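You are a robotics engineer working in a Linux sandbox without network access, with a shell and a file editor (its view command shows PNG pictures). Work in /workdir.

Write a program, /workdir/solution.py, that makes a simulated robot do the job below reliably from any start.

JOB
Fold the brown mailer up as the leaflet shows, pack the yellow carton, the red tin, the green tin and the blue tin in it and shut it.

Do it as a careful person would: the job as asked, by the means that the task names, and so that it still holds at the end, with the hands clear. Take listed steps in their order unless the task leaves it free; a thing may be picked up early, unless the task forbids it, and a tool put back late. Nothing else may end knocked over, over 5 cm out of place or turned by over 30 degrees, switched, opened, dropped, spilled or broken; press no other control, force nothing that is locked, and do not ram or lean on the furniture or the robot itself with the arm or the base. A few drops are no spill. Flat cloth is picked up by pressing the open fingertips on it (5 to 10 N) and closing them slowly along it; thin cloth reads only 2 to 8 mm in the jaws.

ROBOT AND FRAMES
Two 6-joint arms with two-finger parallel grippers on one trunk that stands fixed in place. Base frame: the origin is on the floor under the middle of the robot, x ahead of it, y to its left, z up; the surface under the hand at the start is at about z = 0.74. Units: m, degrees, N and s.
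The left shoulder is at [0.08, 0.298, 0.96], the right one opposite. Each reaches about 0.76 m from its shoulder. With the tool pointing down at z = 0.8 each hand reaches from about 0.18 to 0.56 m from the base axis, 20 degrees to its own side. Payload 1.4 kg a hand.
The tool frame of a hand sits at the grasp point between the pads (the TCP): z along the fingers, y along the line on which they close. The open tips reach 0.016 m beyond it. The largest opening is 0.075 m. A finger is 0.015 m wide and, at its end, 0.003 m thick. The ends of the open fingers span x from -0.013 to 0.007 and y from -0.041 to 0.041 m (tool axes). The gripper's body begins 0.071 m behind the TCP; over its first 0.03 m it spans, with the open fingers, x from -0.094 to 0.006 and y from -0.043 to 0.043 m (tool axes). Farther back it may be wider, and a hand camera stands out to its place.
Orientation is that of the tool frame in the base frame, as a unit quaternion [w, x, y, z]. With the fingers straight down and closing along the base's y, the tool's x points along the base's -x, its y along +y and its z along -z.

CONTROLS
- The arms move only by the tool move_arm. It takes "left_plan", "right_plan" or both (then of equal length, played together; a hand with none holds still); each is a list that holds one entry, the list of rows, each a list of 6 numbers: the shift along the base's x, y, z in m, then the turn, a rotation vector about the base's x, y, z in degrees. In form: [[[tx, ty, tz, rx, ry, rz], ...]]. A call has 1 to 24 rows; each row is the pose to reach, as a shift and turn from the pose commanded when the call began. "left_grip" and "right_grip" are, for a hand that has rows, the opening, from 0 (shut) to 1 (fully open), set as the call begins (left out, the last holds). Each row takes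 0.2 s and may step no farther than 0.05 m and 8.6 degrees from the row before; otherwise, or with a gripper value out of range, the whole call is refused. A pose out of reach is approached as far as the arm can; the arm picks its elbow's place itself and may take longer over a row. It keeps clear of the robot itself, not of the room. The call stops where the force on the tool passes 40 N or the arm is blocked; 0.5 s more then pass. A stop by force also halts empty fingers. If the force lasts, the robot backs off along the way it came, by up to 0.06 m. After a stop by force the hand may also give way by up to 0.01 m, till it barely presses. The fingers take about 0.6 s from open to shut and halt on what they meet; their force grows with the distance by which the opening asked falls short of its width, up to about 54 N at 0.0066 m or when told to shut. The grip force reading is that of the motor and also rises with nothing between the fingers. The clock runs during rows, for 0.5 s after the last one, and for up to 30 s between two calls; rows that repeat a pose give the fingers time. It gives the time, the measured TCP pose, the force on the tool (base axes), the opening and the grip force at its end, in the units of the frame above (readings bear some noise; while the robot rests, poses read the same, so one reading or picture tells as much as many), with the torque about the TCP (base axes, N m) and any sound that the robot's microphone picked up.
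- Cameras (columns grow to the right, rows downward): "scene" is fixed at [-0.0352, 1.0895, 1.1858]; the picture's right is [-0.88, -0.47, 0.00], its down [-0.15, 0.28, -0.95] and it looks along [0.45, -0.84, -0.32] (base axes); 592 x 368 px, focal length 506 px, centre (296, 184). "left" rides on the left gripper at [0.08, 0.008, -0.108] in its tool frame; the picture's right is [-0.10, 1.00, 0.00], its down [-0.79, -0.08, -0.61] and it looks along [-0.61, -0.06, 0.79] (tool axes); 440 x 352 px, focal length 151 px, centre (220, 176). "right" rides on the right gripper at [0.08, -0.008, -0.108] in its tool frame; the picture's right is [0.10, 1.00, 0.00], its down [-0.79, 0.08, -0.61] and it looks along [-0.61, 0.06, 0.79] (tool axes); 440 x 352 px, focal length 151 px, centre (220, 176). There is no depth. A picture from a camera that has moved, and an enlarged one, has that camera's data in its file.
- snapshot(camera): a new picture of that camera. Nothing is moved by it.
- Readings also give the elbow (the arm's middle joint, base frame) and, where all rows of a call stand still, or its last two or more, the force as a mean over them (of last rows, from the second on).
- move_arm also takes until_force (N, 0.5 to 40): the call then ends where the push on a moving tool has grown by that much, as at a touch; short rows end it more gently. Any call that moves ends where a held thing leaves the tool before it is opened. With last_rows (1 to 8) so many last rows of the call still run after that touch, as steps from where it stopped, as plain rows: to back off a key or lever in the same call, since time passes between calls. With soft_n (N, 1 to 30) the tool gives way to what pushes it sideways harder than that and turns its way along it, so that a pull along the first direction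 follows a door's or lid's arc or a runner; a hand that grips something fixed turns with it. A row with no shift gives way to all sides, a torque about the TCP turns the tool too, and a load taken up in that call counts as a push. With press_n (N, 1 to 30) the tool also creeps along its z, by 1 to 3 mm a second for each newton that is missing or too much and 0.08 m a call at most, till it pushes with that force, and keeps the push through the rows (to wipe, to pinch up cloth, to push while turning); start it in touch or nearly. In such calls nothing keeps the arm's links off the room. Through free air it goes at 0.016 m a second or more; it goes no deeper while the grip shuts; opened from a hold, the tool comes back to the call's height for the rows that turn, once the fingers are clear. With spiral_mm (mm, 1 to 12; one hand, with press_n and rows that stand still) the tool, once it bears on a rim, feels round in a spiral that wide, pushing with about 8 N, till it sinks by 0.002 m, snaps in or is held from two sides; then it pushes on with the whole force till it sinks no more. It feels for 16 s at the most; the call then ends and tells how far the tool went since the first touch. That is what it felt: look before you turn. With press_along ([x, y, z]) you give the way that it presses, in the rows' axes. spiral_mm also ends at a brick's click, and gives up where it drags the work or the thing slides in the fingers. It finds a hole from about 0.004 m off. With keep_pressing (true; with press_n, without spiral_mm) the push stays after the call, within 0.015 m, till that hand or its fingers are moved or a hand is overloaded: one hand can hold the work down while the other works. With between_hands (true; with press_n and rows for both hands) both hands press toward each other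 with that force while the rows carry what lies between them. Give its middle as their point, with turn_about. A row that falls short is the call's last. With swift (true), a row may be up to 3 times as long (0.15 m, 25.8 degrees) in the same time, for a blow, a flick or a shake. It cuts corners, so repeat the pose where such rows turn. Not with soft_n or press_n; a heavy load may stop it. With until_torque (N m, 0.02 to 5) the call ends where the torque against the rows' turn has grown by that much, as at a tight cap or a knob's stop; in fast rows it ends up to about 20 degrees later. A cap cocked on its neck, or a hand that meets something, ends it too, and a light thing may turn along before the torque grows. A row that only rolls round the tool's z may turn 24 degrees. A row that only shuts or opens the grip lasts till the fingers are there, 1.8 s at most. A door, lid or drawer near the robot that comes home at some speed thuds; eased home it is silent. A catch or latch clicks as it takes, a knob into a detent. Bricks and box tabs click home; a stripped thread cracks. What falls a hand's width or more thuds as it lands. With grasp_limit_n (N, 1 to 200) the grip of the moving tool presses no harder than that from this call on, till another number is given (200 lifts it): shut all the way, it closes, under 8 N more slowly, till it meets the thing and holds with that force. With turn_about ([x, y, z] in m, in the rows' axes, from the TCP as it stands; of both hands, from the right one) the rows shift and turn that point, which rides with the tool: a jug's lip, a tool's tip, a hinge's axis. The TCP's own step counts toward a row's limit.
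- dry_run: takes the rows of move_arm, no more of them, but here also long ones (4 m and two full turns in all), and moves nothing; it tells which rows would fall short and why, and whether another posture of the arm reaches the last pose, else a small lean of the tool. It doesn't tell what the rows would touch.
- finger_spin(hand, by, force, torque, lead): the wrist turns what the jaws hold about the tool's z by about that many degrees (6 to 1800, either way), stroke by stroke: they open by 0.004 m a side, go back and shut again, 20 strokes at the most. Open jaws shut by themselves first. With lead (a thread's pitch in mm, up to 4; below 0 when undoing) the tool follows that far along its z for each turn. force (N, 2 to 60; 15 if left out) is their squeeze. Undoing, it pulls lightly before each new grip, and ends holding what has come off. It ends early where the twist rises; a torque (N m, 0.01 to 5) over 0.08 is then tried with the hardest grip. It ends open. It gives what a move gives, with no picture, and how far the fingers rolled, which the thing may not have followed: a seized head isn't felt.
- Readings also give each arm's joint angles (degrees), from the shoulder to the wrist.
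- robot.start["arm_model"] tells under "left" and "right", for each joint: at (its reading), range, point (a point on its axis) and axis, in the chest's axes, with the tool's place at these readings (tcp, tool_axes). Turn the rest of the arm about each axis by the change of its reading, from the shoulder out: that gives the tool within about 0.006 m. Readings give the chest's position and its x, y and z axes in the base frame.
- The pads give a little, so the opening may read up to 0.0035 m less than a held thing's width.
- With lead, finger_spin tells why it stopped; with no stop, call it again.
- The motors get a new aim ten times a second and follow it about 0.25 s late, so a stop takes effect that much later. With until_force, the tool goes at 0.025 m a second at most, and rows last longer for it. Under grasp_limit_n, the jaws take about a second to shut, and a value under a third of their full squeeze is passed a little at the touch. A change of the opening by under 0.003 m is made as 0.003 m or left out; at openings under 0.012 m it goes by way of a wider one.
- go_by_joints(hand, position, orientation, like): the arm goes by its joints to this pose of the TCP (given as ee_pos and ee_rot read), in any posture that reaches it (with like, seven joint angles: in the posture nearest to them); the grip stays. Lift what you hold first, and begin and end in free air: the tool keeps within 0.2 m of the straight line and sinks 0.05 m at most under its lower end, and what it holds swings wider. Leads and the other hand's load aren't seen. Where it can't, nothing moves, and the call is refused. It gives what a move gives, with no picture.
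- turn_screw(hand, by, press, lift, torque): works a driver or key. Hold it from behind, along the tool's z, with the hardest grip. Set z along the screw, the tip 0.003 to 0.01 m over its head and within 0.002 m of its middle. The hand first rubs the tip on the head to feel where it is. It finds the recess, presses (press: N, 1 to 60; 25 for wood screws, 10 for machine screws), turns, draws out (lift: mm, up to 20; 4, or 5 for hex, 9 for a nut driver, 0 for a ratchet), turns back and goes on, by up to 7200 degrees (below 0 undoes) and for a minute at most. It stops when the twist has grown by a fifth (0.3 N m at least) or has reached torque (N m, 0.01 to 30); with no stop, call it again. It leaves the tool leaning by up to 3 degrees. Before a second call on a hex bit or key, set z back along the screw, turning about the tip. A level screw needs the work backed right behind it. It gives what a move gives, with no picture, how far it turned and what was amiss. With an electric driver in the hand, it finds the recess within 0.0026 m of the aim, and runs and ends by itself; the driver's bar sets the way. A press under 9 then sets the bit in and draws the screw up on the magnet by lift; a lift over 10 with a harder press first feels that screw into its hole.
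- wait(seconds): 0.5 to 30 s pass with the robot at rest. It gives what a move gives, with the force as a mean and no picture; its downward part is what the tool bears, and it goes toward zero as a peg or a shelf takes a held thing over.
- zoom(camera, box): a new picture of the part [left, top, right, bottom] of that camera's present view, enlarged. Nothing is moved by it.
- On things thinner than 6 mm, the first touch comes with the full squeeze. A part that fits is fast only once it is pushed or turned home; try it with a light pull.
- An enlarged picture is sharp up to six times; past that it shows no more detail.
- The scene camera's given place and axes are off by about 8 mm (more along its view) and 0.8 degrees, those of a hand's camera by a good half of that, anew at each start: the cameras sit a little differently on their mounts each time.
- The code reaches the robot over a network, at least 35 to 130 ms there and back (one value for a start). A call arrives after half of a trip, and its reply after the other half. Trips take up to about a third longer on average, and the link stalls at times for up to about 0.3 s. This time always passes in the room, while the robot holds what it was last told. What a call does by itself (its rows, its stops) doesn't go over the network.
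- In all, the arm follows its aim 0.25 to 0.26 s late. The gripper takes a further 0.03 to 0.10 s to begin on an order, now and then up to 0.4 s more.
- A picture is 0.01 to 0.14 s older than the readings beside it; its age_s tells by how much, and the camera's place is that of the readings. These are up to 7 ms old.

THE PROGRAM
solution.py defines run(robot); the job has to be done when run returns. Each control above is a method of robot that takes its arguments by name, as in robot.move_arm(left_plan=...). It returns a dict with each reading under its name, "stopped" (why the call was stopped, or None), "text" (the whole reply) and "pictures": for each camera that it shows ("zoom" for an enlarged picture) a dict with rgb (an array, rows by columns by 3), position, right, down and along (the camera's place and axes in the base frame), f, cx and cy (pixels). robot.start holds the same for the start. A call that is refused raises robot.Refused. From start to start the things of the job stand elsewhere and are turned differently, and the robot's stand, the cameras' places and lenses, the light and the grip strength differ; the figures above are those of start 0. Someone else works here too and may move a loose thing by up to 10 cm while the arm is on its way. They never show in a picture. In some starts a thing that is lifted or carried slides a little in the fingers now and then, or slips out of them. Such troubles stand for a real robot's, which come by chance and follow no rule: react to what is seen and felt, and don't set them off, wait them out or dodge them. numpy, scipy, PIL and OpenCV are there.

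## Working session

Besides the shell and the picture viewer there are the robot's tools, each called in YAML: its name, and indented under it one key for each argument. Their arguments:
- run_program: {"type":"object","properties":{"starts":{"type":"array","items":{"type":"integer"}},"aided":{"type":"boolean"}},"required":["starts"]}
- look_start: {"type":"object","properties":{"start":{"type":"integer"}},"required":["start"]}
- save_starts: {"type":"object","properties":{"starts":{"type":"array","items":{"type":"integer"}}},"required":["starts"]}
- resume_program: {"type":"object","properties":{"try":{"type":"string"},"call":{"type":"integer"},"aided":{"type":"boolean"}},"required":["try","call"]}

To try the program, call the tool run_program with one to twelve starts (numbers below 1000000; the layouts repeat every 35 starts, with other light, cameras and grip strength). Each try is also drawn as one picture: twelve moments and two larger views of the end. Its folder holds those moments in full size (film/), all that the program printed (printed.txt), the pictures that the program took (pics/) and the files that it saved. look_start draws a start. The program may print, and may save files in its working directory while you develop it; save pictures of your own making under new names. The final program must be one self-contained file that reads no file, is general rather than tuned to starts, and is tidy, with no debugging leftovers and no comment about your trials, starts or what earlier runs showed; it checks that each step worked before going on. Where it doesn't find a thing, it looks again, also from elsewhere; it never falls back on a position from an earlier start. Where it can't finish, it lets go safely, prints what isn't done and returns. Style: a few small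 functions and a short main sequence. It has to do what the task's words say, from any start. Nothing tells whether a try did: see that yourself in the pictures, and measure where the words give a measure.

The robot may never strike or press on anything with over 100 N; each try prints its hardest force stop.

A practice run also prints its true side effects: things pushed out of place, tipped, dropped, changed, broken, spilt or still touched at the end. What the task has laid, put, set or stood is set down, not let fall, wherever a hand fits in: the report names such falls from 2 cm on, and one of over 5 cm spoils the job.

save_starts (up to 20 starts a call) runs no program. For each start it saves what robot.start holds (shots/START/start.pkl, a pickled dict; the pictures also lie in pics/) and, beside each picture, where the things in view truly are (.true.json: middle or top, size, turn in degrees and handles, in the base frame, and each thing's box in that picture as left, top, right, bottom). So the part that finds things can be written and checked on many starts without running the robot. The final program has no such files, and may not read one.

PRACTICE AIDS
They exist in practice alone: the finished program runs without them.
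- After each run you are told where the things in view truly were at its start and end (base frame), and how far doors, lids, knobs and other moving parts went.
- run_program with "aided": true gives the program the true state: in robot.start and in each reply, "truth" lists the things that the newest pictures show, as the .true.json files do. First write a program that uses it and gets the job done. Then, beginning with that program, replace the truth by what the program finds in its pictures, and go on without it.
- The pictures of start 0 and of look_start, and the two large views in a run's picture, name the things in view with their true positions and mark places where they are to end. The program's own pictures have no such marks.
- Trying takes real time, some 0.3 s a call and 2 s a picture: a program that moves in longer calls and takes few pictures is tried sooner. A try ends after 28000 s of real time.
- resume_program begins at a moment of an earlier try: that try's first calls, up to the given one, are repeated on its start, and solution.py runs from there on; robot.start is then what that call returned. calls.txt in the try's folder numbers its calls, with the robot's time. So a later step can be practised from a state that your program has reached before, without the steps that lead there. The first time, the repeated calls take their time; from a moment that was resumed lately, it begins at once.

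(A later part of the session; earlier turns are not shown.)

```bash
cd /workdir; cat src/70_strokes.py src/75_goods.py
```

```text
# ---------------------------------------------------------------- planning strokes

def touch(R, point, normal, tip=TIP):
    """Tool poses that lay the fingertips on a surface at this point; the normal points to the fingers' side."""
    return pose(point + (np.abs(normal @ R) @ TIP_HALF)[..., None] * normal - R @ tip, R)


def choices(*families):
    """Every mix of some families of values, with its cost; a family maps values to costs."""
    for mix in itertools.product(*[family.items() for family in families]):
        yield *[value for value, _ in mix], sum(cost for _, cost in mix)


def near(best, step, count, cost):
    """A family of values round the best one, which cost more with each step."""
    return {best + i * step: abs(i) * cost for i in range(-count, count + 1)}


class Stroke:
    """A way of one tool, with the shape that the mailer has at each of its poses."""

    def __init__(self, arm, tools, shapes, gaps, score):
        self.arm, self.tools, self.shapes, self.gaps, self.score = arm, tools, shapes, gaps, score
        self.place = shapes[0].place

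    def balls(self):
        balls = [coarse(self.arm.balls(q, gap)) for q, gap in zip(self.arm.joints_for(self.tools), self.gaps)]
        return [np.concatenate(part) for part in zip(*balls)]

    def follow(self, mailer):
        """Go along with a small shift of the mailer."""
        if not within(self.place, mailer.place, 0.01, 4):
            raise Failed('the mailer keeps moving')
        self.tools, self.place = mailer.place @ inv(self.place) @ self.tools, mailer.place


def rank(cell, arm, ways, shapes, gap=0, touched=(), ignored=(), beside=None, count=1, depth=0.03):
    """The best of these ways (pairs of cost and poses): within reach, with room all round, and cheap.

    The last `depth` of the fingers may meet the touched panels. beside holds balls to keep clear of.
    """
    if not ways:
        return []
    cost, tools = (np.array(column) for column in zip(*ways))
    joints, gap = arm.joints_for(tools), np.broadcast_to(gap, len(shapes))
    reach = joint_room(joints).min(1) - np.maximum(np.abs(np.diff(joints, axis=1)).max((1, 2), initial=0) - 90, 0)
    cost = cost + np.maximum(15 - reach, 0) * 0.5 + cell.random.uniform(0, cell.variety, len(cost))
    order, strokes = [i for i in np.argsort(cost, kind='stable') if reach[i] > 3], []
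    others = [name for name in PANELS if name not in touched and name not in ignored]
    for first in range(0, len(order), 40):
        keep = np.array(order[first:first + 40])
        if len(strokes) >= count and strokes[count - 1].score > 12 - cost[keep[0]]:
            break
        room = np.full(len(keep), 0.012)
        for step in np.argsort(np.arange(len(shapes)) % 3, kind='stable'):
            centres, radii = balls = arm.balls(joints[keep, step], gap[step])
            back = np.r_[np.tile(TIP[2] - FINGER[:, 2], 2), np.ones(len(radii) - 2 * len(FINGER))]
            gaps = [cell.fixed_gaps(balls), (centres[..., 2] - TABLE - radii)[:, back > 0.03].min(1) * 2,
                    (shapes[step].clearance(centres[:, back > depth], touched) - radii[back > depth]).min(1),
                    (shapes[step].clearance(centres, others) - radii).min(1)]
            if beside is not None:
                gaps.append((ball_gaps(coarse(balls), beside) - 0.014) / 2)
            room = np.min([room] + gaps, 0)
            keep, room = keep[room > 0], room[room > 0]
            if not len(keep):
                break
        strokes += [Stroke(arm, tools[i], shapes, gap, left * 1000 - cost[i]) for i, left in zip(keep, room)]
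        strokes.sort(key=lambda stroke: -stroke.score)
    return strokes[:count]


def flat_panels(shapes):
    return [name for name in PANELS if all(shape.frames[name][2, 2] > 0.995 for shape in shapes)]


def side_turn(arm, lean, pitch):
    """The hand leaning to its own side of the mailer, and pitched toward the robot, with the jaws across the side wall."""
    return rot(Y, -pitch * (1 - lean / 54)) @ leaning(lean, arm.side * 90, 90 - 90 * arm.side)


def side_choices():
    return choices(near(0, 0.0125, 2, 1.5), {0: 0, 7: 1, 14: 2, 21: 3.5, 28: 5})


# ---------------------------------------------------------------- holding and sliding the mailer

def approach(cell, stroke, way=None):
    """Come to just short of a stroke's first pose, along the fingers or this way, and see that the mailer is still there."""
    arm, way = stroke.arm, -stroke.tools[0][:3, 2] if way is None else way
    cell.travel(arm, moved(stroke.tools[0], 0.03 * way), stroke.gaps[0])
    if not cell.other(arm).push.any() and not cell.look():
        raise Failed('the mailer is not where it was')
    stroke.follow(cell.mailer)
    cell.follow(arm, [moved(stroke.tools[0], 0.008 * way)], rest=1)
    cell.settle(arm)


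def press_down(cell, arm, tool, force):
    """From just above, press the fingertips down at this pose. Returns how much higher they rest."""
    arm.push = -2 * Z
    cell.follow(arm, [moved(tool, -0.001 * Z)], pace=0.004, rest=1)
    arm.push = -7 * Z
    cell.follow(arm, [tool], rest=1)
    higher = arm.tip[2] - apply(tool, TIP)[2]
    for share in (0.6, 1):
        arm.push = -max(share * force, 7) * Z
        cell.follow(arm, [moved(tool, higher * Z)], rest=1)
    return higher


def let_go(cell, arm, way, gap=None):
    """Stop pushing, open to this gap, and draw the hand away."""
    arm.slacken()
    if gap is not None:
        cell.follow(arm, [arm.aim], grip=gap, rest=3, grasp_limit_n=200)
    cell.follow(arm, [arm.aim, moved(arm.aim, way)], pace=0.015)


class Press:
    """A hold with the open fingertips on the flat card, at some mix of these places; the first ones are the best."""

    def __init__(self, us, vs):
        self.spots = {(u, v): 100 * (abs(u - us[0]) + abs(v - vs[0])) for u in us for v in vs}

    def ways(self, cell, arm, shapes, beside):
        turns, flat = list(choices(near(0, 15, 12, 0), near(0, 12, 3, 1.5))), flat_panels(shapes)
        R, costs = np.array([rot(Z, spin) @ rot(Y, pitch) @ DOWN for spin, pitch, _ in turns]), np.array([cost for *_, cost in turns])
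        place, back, holds = shapes[0].place, pose(-np.r_[np.zeros(len(shapes)), 0.04, 0.08][:, None] * Z), []
        for gap in (FULL_GAP, 0.045):
            ways = []
            for (u, v), extra in self.spots.items():
                tips = [u, v, 0] + np.array([1, -1])[:, None, None] * R[:, :, 1] * (gap / 2 + 0.002)
                borne = np.any([(PANELS[name].beyond(tips) < -0.005).all(0) for name in flat], 0) & cell.borne(apply(place, tips)).all(0)
                ways += [(cost + extra + 70 * (FULL_GAP - gap), place @ tool @ back)
                         for cost, tool in zip(costs[borne], touch(R[borne], np.array([u, v, CARD]), Z))]
            holds += rank(cell, arm, ways, shapes + shapes[:1] * 2, gap, flat, beside=beside, depth=0.02)
        return holds

    def take(self, cell, hold):
        approach(cell, hold, Z)
        press_down(cell, hold.arm, hold.tools[0], 23)

    def leave(self, cell, arm):
        let_go(cell, arm, -0.08 * arm.tool[:3, 2])


class Pinch:
    """A hold with a finished side wall, or else the front wall, between the jaws."""

    def ways(self, cell, arm, shapes, beside=None):
        grips = [(cost, side_turn(arm, 0, pitch), (along, arm.side * 0.0998, 0.014)) for along, pitch, cost in side_choices()]
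        grips += [(cost + 5, rot(X, -arm.side * tilt) @ rot(Z, spin) @ DOWN, (-0.0645, arm.side * along, 0.028 + abs(tilt) / 5000))
                  for along, tilt, spin, cost in choices(near(0.035, 0.015, 2, 0.5), near(10, 10, 4, 0.5), {90: 0, -90: 0})]
        shapes = shapes[:1] + shapes + shapes[-1:]
        places = moved(np.array([shape.place for shape in shapes]), np.r_[0.061, [0] * (len(shapes) - 2), 0.061][:, None] * Z)
        return rank(cell, arm, [(cost, places @ touch(R, np.array(point), Z)) for cost, R, point in grips], shapes, 0.026, beside=beside)

    def take(self, cell, hold):
        approach(cell, hold, Z)
        arm, astride = hold.arm, hold.tools[1:2]
        cell.follow(arm, astride, rest=1)
        cell.settle(arm)
        cell.follow(arm, astride, grip=0, rest=4, grasp_limit_n=50)
        arm.push = -12 * Z
        cell.follow(arm, astride, rest=1)
        cell.look()

    def leave(self, cell, arm):
        let_go(cell, arm, 0.075 * Z, 0.03)


def drag_ways(cell, shapes):
    """A way for each hand to draw the blank through these shapes with its fingertips on a side panel."""
    strokes = []
    for arm in cell.arms.values():
        ways = [(cost, [shape.place @ touch(leaning(lean, toward, spin), np.array([u, v * arm.side, CARD]), Z) for shape in shapes])
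                for u, v, lean, toward, spin, cost in choices(near(0, 0.04, 1, 2), near(0.135, 0.06, 1, 2), {0: 0, 15: 3},
                                                              near(0, 90, 2, 0), near(0, 30, 5, 0))]
        ways = [(cost, tools) for cost, tools in ways if cell.borne(np.array(tools)[:, :3, 3]).all()]
        strokes += rank(cell, arm, ways, shapes, touched=flat_panels(shapes), beside=strokes[0].balls() if strokes else None, depth=0.02)
    return strokes * (len(strokes) == 2)


def drag(cell, strokes):
    cell.park(strokes[1].arm)
    for stroke in strokes:
        cell.travel(stroke.arm, moved(stroke.tools[0], 0.03 * Z), 0)
    for stroke in strokes:
        approach(cell, stroke, Z)
        stroke.tools = moved(stroke.tools, press_down(cell, stroke.arm, stroke.tools[0], 9) * Z)
    for steps in ([1, 2], [3, 4], [5, 6], [6]):
        for stroke in strokes:
            stroke.arm.push = -9 * Z + 3 * unit(apply(stroke.tools[-1], TIP) - apply(stroke.tools[0], TIP))
        cell.follow_both({stroke.arm: stroke.tools[steps] for stroke in strokes})
        for stroke in strokes:
            cell.make_up(stroke.arm, [1, 1, 0, 1, 1, 1])
    for arm in cell.arms.values():
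        arm.slacken()
    cell.follow_both({arm: [arm.aim, moved(arm.aim, 0.05 * Z)] for arm in cell.arms.values()}, pace=0.015)


def pull_ways(cell, shapes):
    """The best way for a hand to draw the box through these shapes by a wall."""
    return sorted([way for arm in cell.arms.values() for way in Pinch().ways(cell, arm, shapes)], key=lambda way: way.score)[-1:]


def pull(cell, strokes):
    hold, = strokes
    cell.park(cell.other(hold.arm))
    Pinch().take(cell, hold)
    hold.arm.push = -3 * Z
    cell.follow(hold.arm, hold.tools[2:-1], rest=1)
    Pinch().leave(cell, hold.arm)


# ---------------------------------------------------------------- moving the goods

PAD = np.array([-0.001, 0, 0.008])
LOOKOUTS = np.array([(0.4, 0.33, 0), (0.36, 0.55, 0), (0.55, 0.25, 0), (0.3, 0.1, 0)]) + TABLE * Z
PACKED = {'yellow carton': (0.002, -0.056), 'red tin': (-0.022, 0.052), 'green tin': (0.029, 0.031), 'blue tin': (-0.013, -0.005)}


def ring(middle, radius):
    return middle + radius * np.c_[COMPASS, np.zeros(len(COMPASS))]


def locate(cell, names, first=None):
    """Find items in a hand's picture; failing that, look from other places."""
    arms, missing = sorted(cell.arms.values(), key=lambda arm: arm is not first), list(names)
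    for arm, lookout in [(arm, None) for arm in arms] + [(arm, at) for at in LOOKOUTS for arm in arms]:
        if lookout is not None:
            cell.park(cell.other(arm))
            cell.look_at(arm, ring(lookout * [1, arm.side, 1], 0.2), lookout * [0.7, arm.side, 1] + 0.36 * Z)
        view = cell.view(arm)
        for name in list(missing):
            item, miss = find_item(view, name)
            if miss < 0.004:
                cell.items[name] = item
                missing.remove(name)
        if not missing:
            return
    raise Failed(f'the {missing[0]} is nowhere to be seen')


def grasp_ways(cell, arm, item, hold, places, gap, rolls=(0,)):
    """The best way down to the item at one of these places (pairs of cost and pose), however it may be turned there."""
    spins, ways = pose(R=[rot(Z, spin) for spin in range(0, 360, 15 if item.round else 180)]), []
    for roll in rolls:
        tipped = turn_about(-np.sign(roll) * item.size[1] / 2 * Y, X, roll) @ hold
        ways += [(cost + abs(roll) / 4, [moved(tool, rise * Z) for rise in (0.075, 0.04, 0)])
                 for cost, place in places for tool in place @ spins @ tipped]
    return rank(cell, arm, ways, [cell.mailer] * 3, gap, ignored=flat_panels([cell.mailer]))


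def plan_move(cell, name, targets):
    """The strokes that take an item and that put it at one of the targets; both None where there is no way."""
    item, plans = cell.items.pop(name), []
    for pitch, cost in {0: 0, -12: 0.2, -24: 0.5, -33: 1, -42: 1.5, 12: 1, 24: 2}.items():
        R = rot(Y, pitch) @ DOWN
        hold = pose((0.014 + abs(pitch) / 18000) * Z - R @ PAD, R)
        for arm in cell.arms.values():
            if not plans or max(plan[0] for plan in plans) < 23.5 - cost:
                plans += [(take.score + put.score - cost, take, put)
                          for take in grasp_ways(cell, arm, item, hold, [(0, item.place)], item.size[1] + 0.02, (0, -10, 10))
                          for put in grasp_ways(cell, arm, item, hold, targets, item.size[1] + 0.006, (0, -7, 7, -14, 14))]
    cell.items[name] = item
    return max(plans, key=lambda plan: plan[0], default=[None] * 3)[1:]


def nudge_ways(cell, name):
    """Ways to slide an item toward the middle of a hand's reach, with the shut fingertips on its top."""
    item, strokes = cell.items.pop(name), []
    foot, shifts = item.place[:3, 3], ring(0, 0.06)[::2]
    room = [other.distance(foot + shifts) for other in cell.items.values()] + [cell.mailer.clearance(foot + shifts), cell.room_at(foot + shifts)]
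    for arm in cell.arms.values():
        costs = 100 * np.linalg.norm((foot + shifts - [0.38, 0.3 * arm.side, TABLE]) * [1, 0.5, 1], axis=1) + 200 * np.maximum(0.045 - np.min(room, 0), 0)
        ways = []
        for i, pitch, heading, cost in choices(dict(enumerate(costs)), near(-12, 12, 4, 0.3), near(0, 20, 3, 0)):
            tool = touch(rot(Z, heading) @ rot(Y, pitch) @ DOWN, foot + item.size * Z, Z)
            ways.append((cost, [moved(tool, shift) for shift in (0.035 * Z, 0 * Z, shifts[i], shifts[i] + 0.035 * Z)]))
        strokes += rank(cell, arm, ways, [cell.mailer] * 4)
    cell.items[name] = item
    return strokes


def nudge(cell, name):
    """Slide an item that no grasp reaches a little nearer."""
    stroke, planned = max(nudge_ways(cell, name), key=lambda way: way.score, default=None), cell.items[name].place
    if stroke is None:
        raise Failed(f'the {name} is out of reach')
    cell.park(cell.other(stroke.arm))
    cell.travel(stroke.arm, stroke.tools[0], 0)
    locate(cell, [name], stroke.arm)
    if within(planned, cell.items[name].place, 0.008, 181) and within(stroke.arm.tool, stroke.tools[0], 0.02, 10):
        cell.follow(stroke.arm, [moved(stroke.tools[1], 0.008 * Z)], rest=1)
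        cell.settle(stroke.arm)
        stroke.arm.push = -5 * Z
        cell.follow(stroke.arm, stroke.tools[1:2], pace=0.004, rest=1)
        cell.follow(stroke.arm, stroke.tools[2:3], pace=0.005, rest=1)
        let_go(cell, stroke.arm, 0.04 * Z)
        locate(cell, [name], stroke.arm)


def lower(cell, arm, tool):
    """Come straight down to a pose. Tells whether the hand got there."""
    try:
        cell.follow(arm, [moved(tool, 0.026 * Z)], pace=0.012, rest=1)
        cell.settle(arm)
        if not cell.follow(arm, [moved(tool, 0.006 * Z)], pace=0.006, rest=1) or distance(arm.tool, arm.aim)[0] > 0.007:
            return False
        cell.make_up(arm, most=0.5)
        return cell.follow(arm, [tool], pace=0.004, rest=1)
    except Failed:
        return False


def take_item(cell, name, targets):
    """Grasp an item where it now lies and lift it. Returns the stroke that puts it down, or None if that failed."""
    take, put = plan_move(cell, name, targets)
    if take is None:
        return nudge(cell, name)
    arm, planned = take.arm, cell.items[name]
    cell.park(cell.other(arm))
    cell.travel(arm, take.tools[0], planned.size[1] + 0.022)
    cell.follow(arm, take.tools[1:2], pace=0.012, rest=1)
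    locate(cell, [name], arm)
    item = cell.items[name]
    turn = 0 if item.round else (offset(planned.place, item.place)[5] + 90) % 180 - 90
    if distance(planned.place, item.place)[0] > 0.012 or abs(turn) > 10 or not within(arm.tool, take.tools[1], 0.02, 10):
        return None
    tool = pose(item.place[:3, 3], rot(Z, turn)) @ moved(take.tools[2], -planned.place[:3, 3])
    cell.follow(arm, [moved(tool, 0.04 * Z)])
    if lower(cell, arm, tool):
        cell.follow(arm, [tool], grip=0, rest=5, grasp_limit_n=20)
        if holds(arm, item):
            del cell.items[name]
            arm.load = np.array([[*apply(inv(tool) @ item.place, item.size * [x, 0, 0.5]), 0.022] for x in (-0.25, 0.25)])
            cell.follow(arm, [moved(tool, 0.06 * Z)], pace=0.012)
            return put
    release(cell, arm, item)
    return None


def holds(arm, item):
    return abs(arm.gap - item.size[1] + 0.001) < 0.004


def release(cell, arm, item):
    cell.follow(arm, [arm.aim], grip=item.size[1] + 0.007, rest=3, grasp_limit_n=200)
    arm.load = np.zeros((0, 4))
    cell.follow(arm, [moved(arm.aim, 0.075 * Z)], pace=0.012)


def move_item(cell, name, targets):
    """Bring an item to one of the targets, and see that it got there."""
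    for _ in range(8):
        item = cell.items[name]
        put = take_item(cell, name, targets)
        if put:
            cell.travel(put.arm, put.tools[0])
            if holds(put.arm, item):
                lower(cell, put.arm, moved(put.tools[2], -0.001 * Z))
            release(cell, put.arm, item)
            cell.look_at(put.arm, ring(apply(put.tools[2], PAD), 0.036), put.tools[2][:3, 3] + [-0.04, 0, 0.22])
            locate(cell, [name], put.arm)
            if min(distance(cell.items[name].place, place)[0] for _, place in targets) < 0.012:
                return
    raise Failed(f'the {name} could not be put in its place')


def clear_away(cell, shapes):
    """Set aside the goods that the mailer would meet as it goes through these shapes. Tells whether there were any."""
    def in_the_way(points, margin):
        room = np.array([shape.clearance(points) for shape in shapes])
        return (room.min(0) < np.minimum(room[0] - 0.004, margin - 0.02)) | (room[-1] < margin)

    names = [name for name, item in cell.items.items() if in_the_way(item.place[:3, 3], 0.08)]
    for name in names:
        spots = np.array([(x, y, TABLE) for x in np.arange(0.26, 0.52, 0.04) for y in np.arange(-0.64, 0.62, 0.04)])
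        room = [cell.items[other].distance(spots) for other in cell.items.keys() - {name}] + [shapes[0].clearance(spots), cell.room_at(spots)]
        spots = spots[cell.borne(spots, 0.05) & (np.min(room, 0) > 0.07) & ~in_the_way(spots, 0.1) & (np.abs(spots[:, 1] + 0.08) > 0.41)]
        costs = 10 * np.linalg.norm(spots - cell.items[name].place[:3, 3], axis=1) + 10 * np.abs(spots[:, 0] - 0.36)
        move_item(cell, name, [(costs[i] - costs.min(), on_table(*spots[i, :2], yaw)) for i in np.argsort(costs)[:4]
                               for yaw in ((0,) if cell.items[name].round else (0, 45, 90, 135))])
    return bool(names)
```

```bash
cd /workdir; cat src/80_folding.py src/85_closing.py
```

```text
# ---------------------------------------------------------------- the strokes that fold the walls

def pry_ways(cell, arm, name, width, alongs, best):
    """Ways to pinch a flat panel between its edge and the card behind its crease, and to roll it up."""
    mailer, strokes = cell.mailer.folded({name: 0}), []
    out, axis = mailer.way(name, PANELS[name].out), mailer.way(name, PANELS[name].axis)
    for roll in (50, 42, 36, 30):
        rolls, ways = np.linspace(-1.5, roll, 5), []
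        for along, lean, sign, cost in choices(alongs, near(0, 8, 5, 2), {1: 0, -1: 0}):
            point = mailer.point(name, along, width - 0.069, CARD / 2)
            start = touch(rot(out, lean) @ axes(-Z, np.cross(sign * out, -Z)), point, Z, TIP - sign * 0.0355 * Y)
            if cell.borne(point + FULL_GAP * out):
                ways.append((cost + abs(best - roll) / 2, [turn_about(point, axis, a) @ start for a in rolls]))
        shapes = [mailer.folded({name: max(a, 0) * 1.1}) for a in rolls]
        strokes += rank(cell, arm, ways, shapes, FULL_GAP, list(PANELS), depth=0.02)
    return strokes


def pry_up(cell, stroke):
    """Give a flat panel a lasting bend, so that a finger fits under it."""
    approach(cell, stroke, Z)
    arm, roll = stroke.arm, offset(*stroke.tools[[0, -1]])[3:]
    inward = np.sign(stroke.tools[0][:3, 1] @ np.cross(roll, Z)) * Y
    press_down(cell, arm, stroke.tools[0], 29)
    start, arm.lead, arm.push_at = arm.tool, np.zeros(6), TIP + 0.02 * inward
    cell.follow(arm, [start], rest=1)
    cell.follow(arm, [start], grip=0.05, rest=5, grasp_limit_n=19)
    start, arm.push_at = arm.tool, TIP + arm.gap / 2 * inward
    tools = [turn_about(apply(start, arm.push_at), roll, a) @ start for a in np.linspace(0, np.linalg.norm(roll), 5)]
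    for tool, force in zip(tools[1:], (27, 25, 20, 18)):
        arm.push = -force * Z
        cell.follow(arm, [tool], pace=0.005)
    cell.follow(arm, tools[2:3], pace=0.006)
    arm.slacken()
    cell.follow(arm, [arm.aim, moved(arm.aim, 0.002 * Z)], grip=FULL_GAP, rest=2, grasp_limit_n=200)
    let_go(cell, arm, -0.04 * arm.tool[:3, 2])


def lay_on(shape, name, turn, along, out):
    """The pose in which the shut fingers touch a panel's outer face, with their tips as near as may be to this point."""
    normal = -shape.way(name, Z)
    tool = touch(shape.place[:3, :3] @ turn, shape.point(name, along, out, -CARD / 2), normal)
    balls = hand_balls(0)[:2 * len(FINGER)]
    local = apply(inv(shape.frames[name]) @ tool, balls[:, :3])
    return moved(tool, normal * (local[:, 2] + balls[:, 3])[PANELS[name].beyond(local) < 0.001].max(initial=0))


def skim(mailer, turn, u, v):
    """The pose with the fingertips just clear of the table at this place."""
    return touch(mailer.place[:3, :3] @ turn, apply(mailer.place, [u, v, 0.003]), Z)


def front_wall_ways(cell, arm):
    """Ways to slip the shut fingers under the front wall's edge, and to carry it up and over."""
    mailer, rest = cell.mailer, cell.mailer.angles['front']
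    bends = [rest, rest, *np.linspace(rest + 10, 130, 7), 143, 154]
    shapes = [mailer.folded({'front': bend}) for bend in bends]
    edge = apply(inv(mailer.place), mailer.point('front', 0, 0.0646))[0]
    ways = []
    for along, lean, turned, spin, cost in choices(near(arm.side * 0.045, 0.03, 1, 1), near(52, 6, 2, 2.5), near(0, 12, 3, 1.5),
                                                   {0: 0, 180: 0}):
        turns = [leaning(np.interp(bend, (60, 138), (lean, 35)), 180 + turned, spin) for bend in bends]
        path = [lay_on(shape, 'front', turn, along, 0.0646 - min(bend / 2000, 0.018)) for shape, turn, bend in zip(shapes, turns, bends)]
        entry = ([skim(mailer, turns[0], edge + u, along) for u in (-0.008, min(rest / 2500, 0.012))] if rest < 45
                 else [moved(path[0], mailer.way('front', -air * Z)) for air in (0.012, 0.004)])
        ways.append((cost, entry + path[2:]))
    return rank(cell, arm, ways, shapes, touched=['front'], depth=0.075, count=3)


def lid_lift_ways(cell, arm):
    """Ways to slip the shut fingers under a wing from the side, up to its root, and to lift the lid by it."""
    mailer, side = cell.mailer, arm.side
    shapes = [mailer.folded({'back': bend, 'lid': 0.15 * bend}) for bend in (0, 0, 0, 15, 35, 60, 88)]
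    ways = []
    for lean, turned, cost in choices(near(55, 5, 1, 2), near(0, 12, 2, 1.5)):
        turn = leaning(lean, side * (90 + turned), 90 - 90 * side)
        entry = [skim(mailer, turn, 0.195, side * v) for v in (0.156, 0.12, 0.088)]
        ways.append((cost, entry + [moved(entry[2], shape.point('lid', 0, 0.0664) - shapes[0].point('lid', 0, 0.0664))
                                    for shape in shapes[3:]]))
    return rank(cell, arm, ways, shapes, touched=['lid', 'back'], ignored=[arm.name + ' wing'], count=3)


def back_wall_ways(cell, arm):
    """Ways to bring the shut fingers behind the half-raised lid from the side, and to fold the back wall far over."""
    mailer, side, rest = cell.mailer, arm.side, cell.mailer.angles['back']
    bends = [rest, rest, *np.linspace(rest + 8, 154, 8)]
    shapes = [mailer.folded({'back': bend, 'lid': 4 if bend > rest else min(mailer.angles['lid'], 0)}) for bend in bends]
    ways = []
    for lean, toward, spin, cost in choices(near(52, 6, 1, 0), near(65, 15, 3, 0), near(0, 30, 6, 0)):
        path = [lay_on(shape, 'lid', leaning(np.interp(bend, (90, 154), (lean, 28)), side * toward, spin), side * 0.073, 0.018)
                for shape, bend in zip(shapes, bends)]
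        aside = [moved(path[0], mailer.way('lid', [0, side * v, -0.008])) for v in (0.05, 0)]
        ways.append((cost, aside + path[2:]))
    return rank(cell, arm, ways, shapes, touched=['lid', 'back', arm.name + ' wing'], count=3, depth=0.04)


def ear_ways(cell, arm, end):
    """Ways to push an ear round its crease with the shut fingertips, low down and from the side."""
    mailer, name, sign = cell.mailer, f'{arm.name} {end} ear', -1 if end == 'front' else 1
    rest = mailer.angles[name]
    bends = [rest, rest, *np.linspace(rest + 20, 146, 6)]
    shapes, ways = [mailer.folded({name: bend}) for bend in bends], []
    for lean, first, last, spin, cost in choices(near(46, 8, 2, 0.7), near(58, 13, 2, 0.7), near(105, 15, 1, 1), near(0, 30, 6, 0)):
        turns = [leaning(lean, arm.side * (90 - sign * (90 - toward)), spin + arm.side * sign * (first - toward) * 0.7)
                 for toward in np.interp(bends, (0, 140), (first, last))]
        path = [lay_on(shape, name, turn, -sign * 0.019, 0.04) for shape, turn in zip(shapes, turns)]
        air = [-apply(inv(shape.frames[name]) @ tool, TIP)[2] for shape, tool in zip(shapes[1:4], path[1:4])]
        ways.append((cost + 500 * max(np.mean(air) - 0.008, 0), [moved(path[0], mailer.way(name, -0.008 * Z))] + path[1:]))
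    return rank(cell, arm, ways, shapes, touched=[name], count=3, depth=0.06)


def upright_ways(cell, arm, name):
    """Ways to push the front or back wall upright from outside."""
    mailer, sign = cell.mailer, -1 if name == 'front' else 1
    shapes, ways = [mailer.folded({name: bend}) for bend in (min(mailer.angles[name], 84) - 8, 84, 93)], []
    for along, lean, toward, spin, cost in choices(near(0.065, 0.015, 1, 1), near(25, 12, 2, 0.7), near(50, 25, 2, 0.5), near(0, 30, 6, 0)):
        turn = leaning(lean, arm.side * (90 - sign * (90 - toward)), spin)
        ways.append((cost, [lay_on(shape, name, turn, arm.side * along, 0.045) for shape in shapes]))
    return rank(cell, arm, ways, [mailer] + shapes[1:], touched=[name], count=3, depth=0.04)


def sweep(cell, stroke, free, back, most=0.5, way=None, lag=0.03):
    """Play a stroke whose first poses meet no load, stay at its end while the crease sets, and go some poses back."""
    approach(cell, stroke, way)
    arm, tools = stroke.arm, stroke.tools
    cell.follow(arm, tools[:free], pace=0.006)
    cell.shove(arm, [*tools[free:], tools[-1]], most, lag)
    cell.robot.wait(seconds=9)
    arm.slacken()
    cell.follow(arm, tools[::-1][1:back + 1])
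    let_go(cell, arm, -0.06 * arm.tool[:3, 2])


def flap_ways(cell, arm, name, points, far, rest):
    """Ways to pinch a wing or the tuck at one of these points of the blank, to turn it to the far angles, and back to rest."""
    mailer = cell.mailer
    shapes = [mailer] + [mailer.folded({hinge: np.interp(step, (0, 4, 6), (mailer.angles[hinge], far[hinge], rest[hinge])) for hinge in far})
                         for step in range(7)]
    ways = []
    for (u, v), slant, sign, cost in choices(points, near(45, 15, 4, 0.5), {1: 0, -1: 0}):
        z = rot(Z, slant * arm.side) @ -X
        R = axes(z, np.cross(sign * Z, z))
        grip = pose([u, v * arm.side, CARD / 2] - R @ TIP, R)
        ways.append((cost, [mailer.frames[name] @ grip @ pose(-0.037 * Z)] + [shape.frames[name] @ grip for shape in shapes[1:]]))
    return rank(cell, arm, ways, shapes, [0.03, 0.03] + [0.003] * 6, ignored=[name], count=4)


def turn_flap(cell, stroke):
    approach(cell, stroke)
    arm, tools = stroke.arm, stroke.tools
    cell.follow(arm, tools[1:2], rest=1)
    cell.follow(arm, tools[1:2], grip=0, rest=4, grasp_limit_n=40)
    cell.shove(arm, tools[2:6], 0.5)
    cell.robot.wait(seconds=8)
    cell.shove(arm, tools[6:], 0.5)
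    let_go(cell, arm, -0.05 * arm.tool[:3, 2], 0.03)


# Raising a side, step by step: the angles of its outer, top and inner creases, how far from the inner crease the
# fingertips touch, the hand's lean, and its push (N).
RAISE = [(5, 1, 30, 0.05, 54, 0), (20, 3, 36, 0.044, 54, 0), (40, 4, 36, 0.034, 50, 0), (62, 5, 34, 0.02, 42, 0),
         (80, 5, 33, 0.009, 35, 0), (90, 8, 36, 0.009, 30, 4), (90, 25, 38, 0.009, 26, 10), (90, 50, 40, 0.009, 20, 14),
         (90, 75, 42, 0.009, 14, 14), (90, 90, 45, 0.009, 10, 12)]
# Rolling it over with the jaws astride: the same, but with the air at the outer fingertip in place of a push.
ROLL = [(68, 62, 28, 0.044, 36, 0.014), (80, 60, 27, 0.044, 36, 0.001), (90, 60, 27, 0.044, 30, 0), (90, 72, 34, 0.044, 25, 0),
        (90, 80, 42, 0.044, 21, 0), (90, 85, 52, 0.048, 16, 0), (90, 87, 63, 0.053, 10, 0), (90, 87, 74, 0.058, 2, 0),
        (90, 90, 90, 0.058, 0, 0)]


def side_angles(side, outer, top, inner):
    return {side + ' outer': outer, side + ' top': top, side + ' inner': inner}


def side_shape(mailer, side, outer, top, inner):
    ears = {f'{side} {end} ear': max(mailer.angles[f'{side} {end} ear'], outer) for end in ('front', 'back')}
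    return mailer.folded(side_angles(side, outer, top, inner) | ears)


def rank_side(cell, arm, ways, shapes, gaps=0):
    return rank(cell, arm, ways, shapes, gaps, [arm.name + ' inner'], depth=0.075, count=3,
                ignored=[f'{arm.name} {part}' for part in ('outer', 'top', 'front ear', 'back ear')])


def side_raise_ways(cell, arm):
    """Ways to slip the shut fingers under an inner wall, to raise the side, and to bend its narrow top over the ears."""
    mailer, name = cell.mailer, arm.name + ' inner'
    shapes = [side_shape(mailer, arm.name, *step[:3]) for step in RAISE]
    edge, ways = max(abs(apply(inv(mailer.place), mailer.point(name, 0, 0.0633))[1]), 0.23), []
    for along, pitch, cost in side_choices():
        turns = [side_turn(arm, step[4], pitch) for step in RAISE]
        ways.append((cost, [skim(mailer, turns[0], along, arm.side * (edge + v)) for v in (0.008, -0.012)]
                     + [lay_on(shape, name, turn, along, step[3]) for shape, turn, step in zip(shapes, turns, RAISE)]))
    return rank_side(cell, arm, ways, [mailer, mailer] + shapes)


def raise_side(cell, stroke):
    approach(cell, stroke, Z)
    arm, tools = stroke.arm, stroke.tools
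    cell.follow(arm, tools[1:2], pace=0.006)
    for tool, shape, (*_, force) in zip(tools[2:], stroke.shapes[2:], RAISE):
        arm.push = force * shape.way(arm.name + ' inner', Z)
        cell.shove(arm, [tool], 0.6, rest=1)
    cell.robot.wait(seconds=5)
    arm.slacken()
    out = cell.mailer.way('base', arm.side * Y)
    cell.follow(arm, [moved(arm.aim, rise * Z + way * out) for rise, way in ((0, 0), (0.012, 0.01), (0.02, 0.04), (0.04, 0.06))])


def side_roll_ways(cell, arm):
    """Ways to roll a raised side's inner wall down with one finger while the other bears on the outer wall, and to squeeze."""
    mailer, inner, outer = cell.mailer, arm.name + ' inner', arm.name + ' outer'
    shapes = [mailer] + [side_shape(mailer, arm.name, *step[:3]) for step in ROLL]
    ways = []
    for along, pitch, cost in side_choices():
        path, gaps = [], []
        for shape, (*_, radius, lean, air) in zip(shapes, [(0.044, 38, 0.05), *ROLL]):
            R = mailer.place[:3, :3] @ side_turn(arm, lean, pitch)
            point, outward = shape.point(inner, along, radius, -CARD / 2), -shape.way(outer, Z)
            gap = (shape.point(outer, 0, 0, -CARD / 2 - air) - point) @ outward / abs(R[:, 1] @ outward)
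            gaps.append(min(gap, FULL_GAP))
            path.append(pose(point - R @ (TIP - arm.side * gaps[-1] / 2 * Y), R))
        ways.append((cost, [moved(path[0], -0.008 * mailer.way(inner, Z))] + path[1:]))
    return rank_side(cell, arm, ways, shapes, gaps)


def roll_side(cell, stroke):
    """Roll the side over and squeeze it, and then press on its ridge to send the tabs home."""
    approach(cell, stroke)
    arm, tools = stroke.arm, stroke.tools
    for tool, gap in zip(tools[1:-1], stroke.gaps[1:]):
        cell.shove(arm, [tool], 0.4, grip=gap, grasp_limit_n=15)
    cell.follow(arm, [blend(tools[-2], tools[-1], 0.5)], grip=0, rest=4, grasp_limit_n=15)
    cell.follow(arm, tools[-1:], grip=0, rest=5, grasp_limit_n=35)
    flat = 0.006 < arm.gap < 0.0115
    let_go(cell, arm, 0.08 * Z, 0.03)
    if flat:
        along = apply(inv(stroke.place) @ tools[-1], TIP)[0]
        ridge = touch(tools[-1][:3, :3], apply(stroke.place, [along, arm.side * 0.098, 0.068]), Z)
        cell.follow(arm, [moved(ridge, 0.015 * Z)], grip=0, rest=4)
        cell.settle(arm)
        press_down(cell, arm, ridge, 24)
        let_go(cell, arm, 0.04 * Z)


# ---------------------------------------------------------------- shutting

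def astride(R, point, toward, gap):
    """The pose with the tip of one pad at a point, and the other pad a gap away on this side of it."""
    return pose(point - R @ (TIP - np.sign(R[:, 1] @ toward) * gap / 2 * Y), R)


def wing_ways(cell, arm, bend=154, radius=0.037):
    """Ways to push a wing round with one finger, and to squeeze it toward the lid, which the other finger backs."""
    mailer, name = cell.mailer, arm.name + ' wing'
    rest, back = mailer.angles[name], -mailer.way('lid', Z)
    bends = np.r_[rest - 14, np.linspace(rest, 90, 4), 110, 128, 144, bend]
    shapes = [mailer.folded({name: max(a, rest)}) for a in bends]
    points = [mailer.folded({name: a}).point(name, -0.02, radius, -CARD / 2 - 0.003 * (a < 70)) for a in bends]
    gaps = [0.05 if a <= 90 else (mailer.point('lid', 0, 0, -CARD / 2) - point) @ back + max(130 - a, 0) / 4000 for a, point in zip(bends, points)]
    ways = []
    for lean, toward, spin, cost in choices(near(65, 10, 2, 0.7), near(90, 8, 2, 1.5), {90: 0, -90: 0}):
        R = mailer.place[:3, :3] @ leaning(lean, arm.side * toward, spin)
        ways.append((cost, [astride(R, point, back, gap) for point, gap in zip(points, gaps)]))
    return rank(cell, arm, ways, shapes, gaps, [name, 'lid'], count=3, depth=0.075)


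def fold_wing(cell, stroke):
    approach(cell, stroke)
    arm, steps = stroke.arm, list(zip(stroke.tools, stroke.gaps))
    for tool, gap in steps[1:] + steps[-1:]:
        cell.shove(arm, [tool], 0.6, grip=gap, pace=0.005, rest=1)
    cell.robot.wait(seconds=8)
    for tool, gap in steps[-2:-6:-1]:
        cell.follow(arm, [tool], grip=gap)
    let_go(cell, arm, -0.04 * arm.tool[:3, 2])


def shut_ways(cell, arm):
    """Ways to take lid and tuck between the jaws, to squeeze the tuck in, and to bring the lid down with the rear finger."""
    mailer, crease = cell.mailer, cell.mailer.way('lid', Y)
    lid, tuck = mailer.angles['lid'], mailer.angles['tuck']
    steps = [(lid, tuck), (lid, tuck), (max(lid, 18), tuck + 8), (max(lid, 20), 90), (max(lid, 20), 108), (max(lid, 40), 108),
             (60, 108), (71, 106), (73, 100), (77, 97), (84, 93), (89, 90)]
    shapes = [mailer.folded({'lid': a, 'tuck': b}) for a, b in steps]
    on_tuck, on_lid = (np.array([shape.point(name, 0, out, -CARD / 2) for shape in shapes]) for name, out in (('tuck', 0.04), ('lid', 0.085)))
    chords = on_lid - on_tuck
    chords[:2] = chords[2] + 0.004 * unit(chords[2])
    chords[8:] = [gap * mailer.way('base', [cosd(slope), 0, sind(slope)]) for gap, slope in ((0.05, 16), (0.052, 0), (0.056, -6), (0.056, -8))]
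    on_tuck[8:] = on_lid[8:] - chords[8:]
    gaps, ways = np.linalg.norm(chords, axis=1), []
    for along, lean, spin, cost in choices(near(0, 0.02, 2, 1), near(0, 12, 3, 1), {1: 0, -1: 0}):
        path = []
        for point, across, gap in zip(on_tuck, unit(chords), gaps):
            z = rot(across, lean) @ np.cross(crease, across)
            path.append(astride(axes(z, np.cross(spin * across, z)), point + along * crease, across, gap))
        ways.append((cost, [path[0] @ pose(-0.02 * Z)] + path[1:]))
    return rank(cell, arm, ways, shapes, gaps, ['lid', 'tuck', 'front'], count=3, depth=0.02)


def shut_lid(cell, stroke):
    approach(cell, stroke)
    arm, tools = stroke.arm, stroke.tools
    for tool, gap in zip(tools[1:], stroke.gaps[1:]):
        cell.shove(arm, [tool], 0.6, grip=gap, pace=0.005, rest=1)
    rear = np.sign(tools[-1][:3, 1] @ cell.mailer.way('base', X)) * Y
    arm.lead, arm.push, arm.push_at = arm.lead / 2, -10 * Z, TIP + arm.gap / 2 * rear
    cell.follow(arm, tools[-1:], rest=2)
    cell.robot.wait(seconds=15)
    let_go(cell, arm, 0.06 * Z)
```

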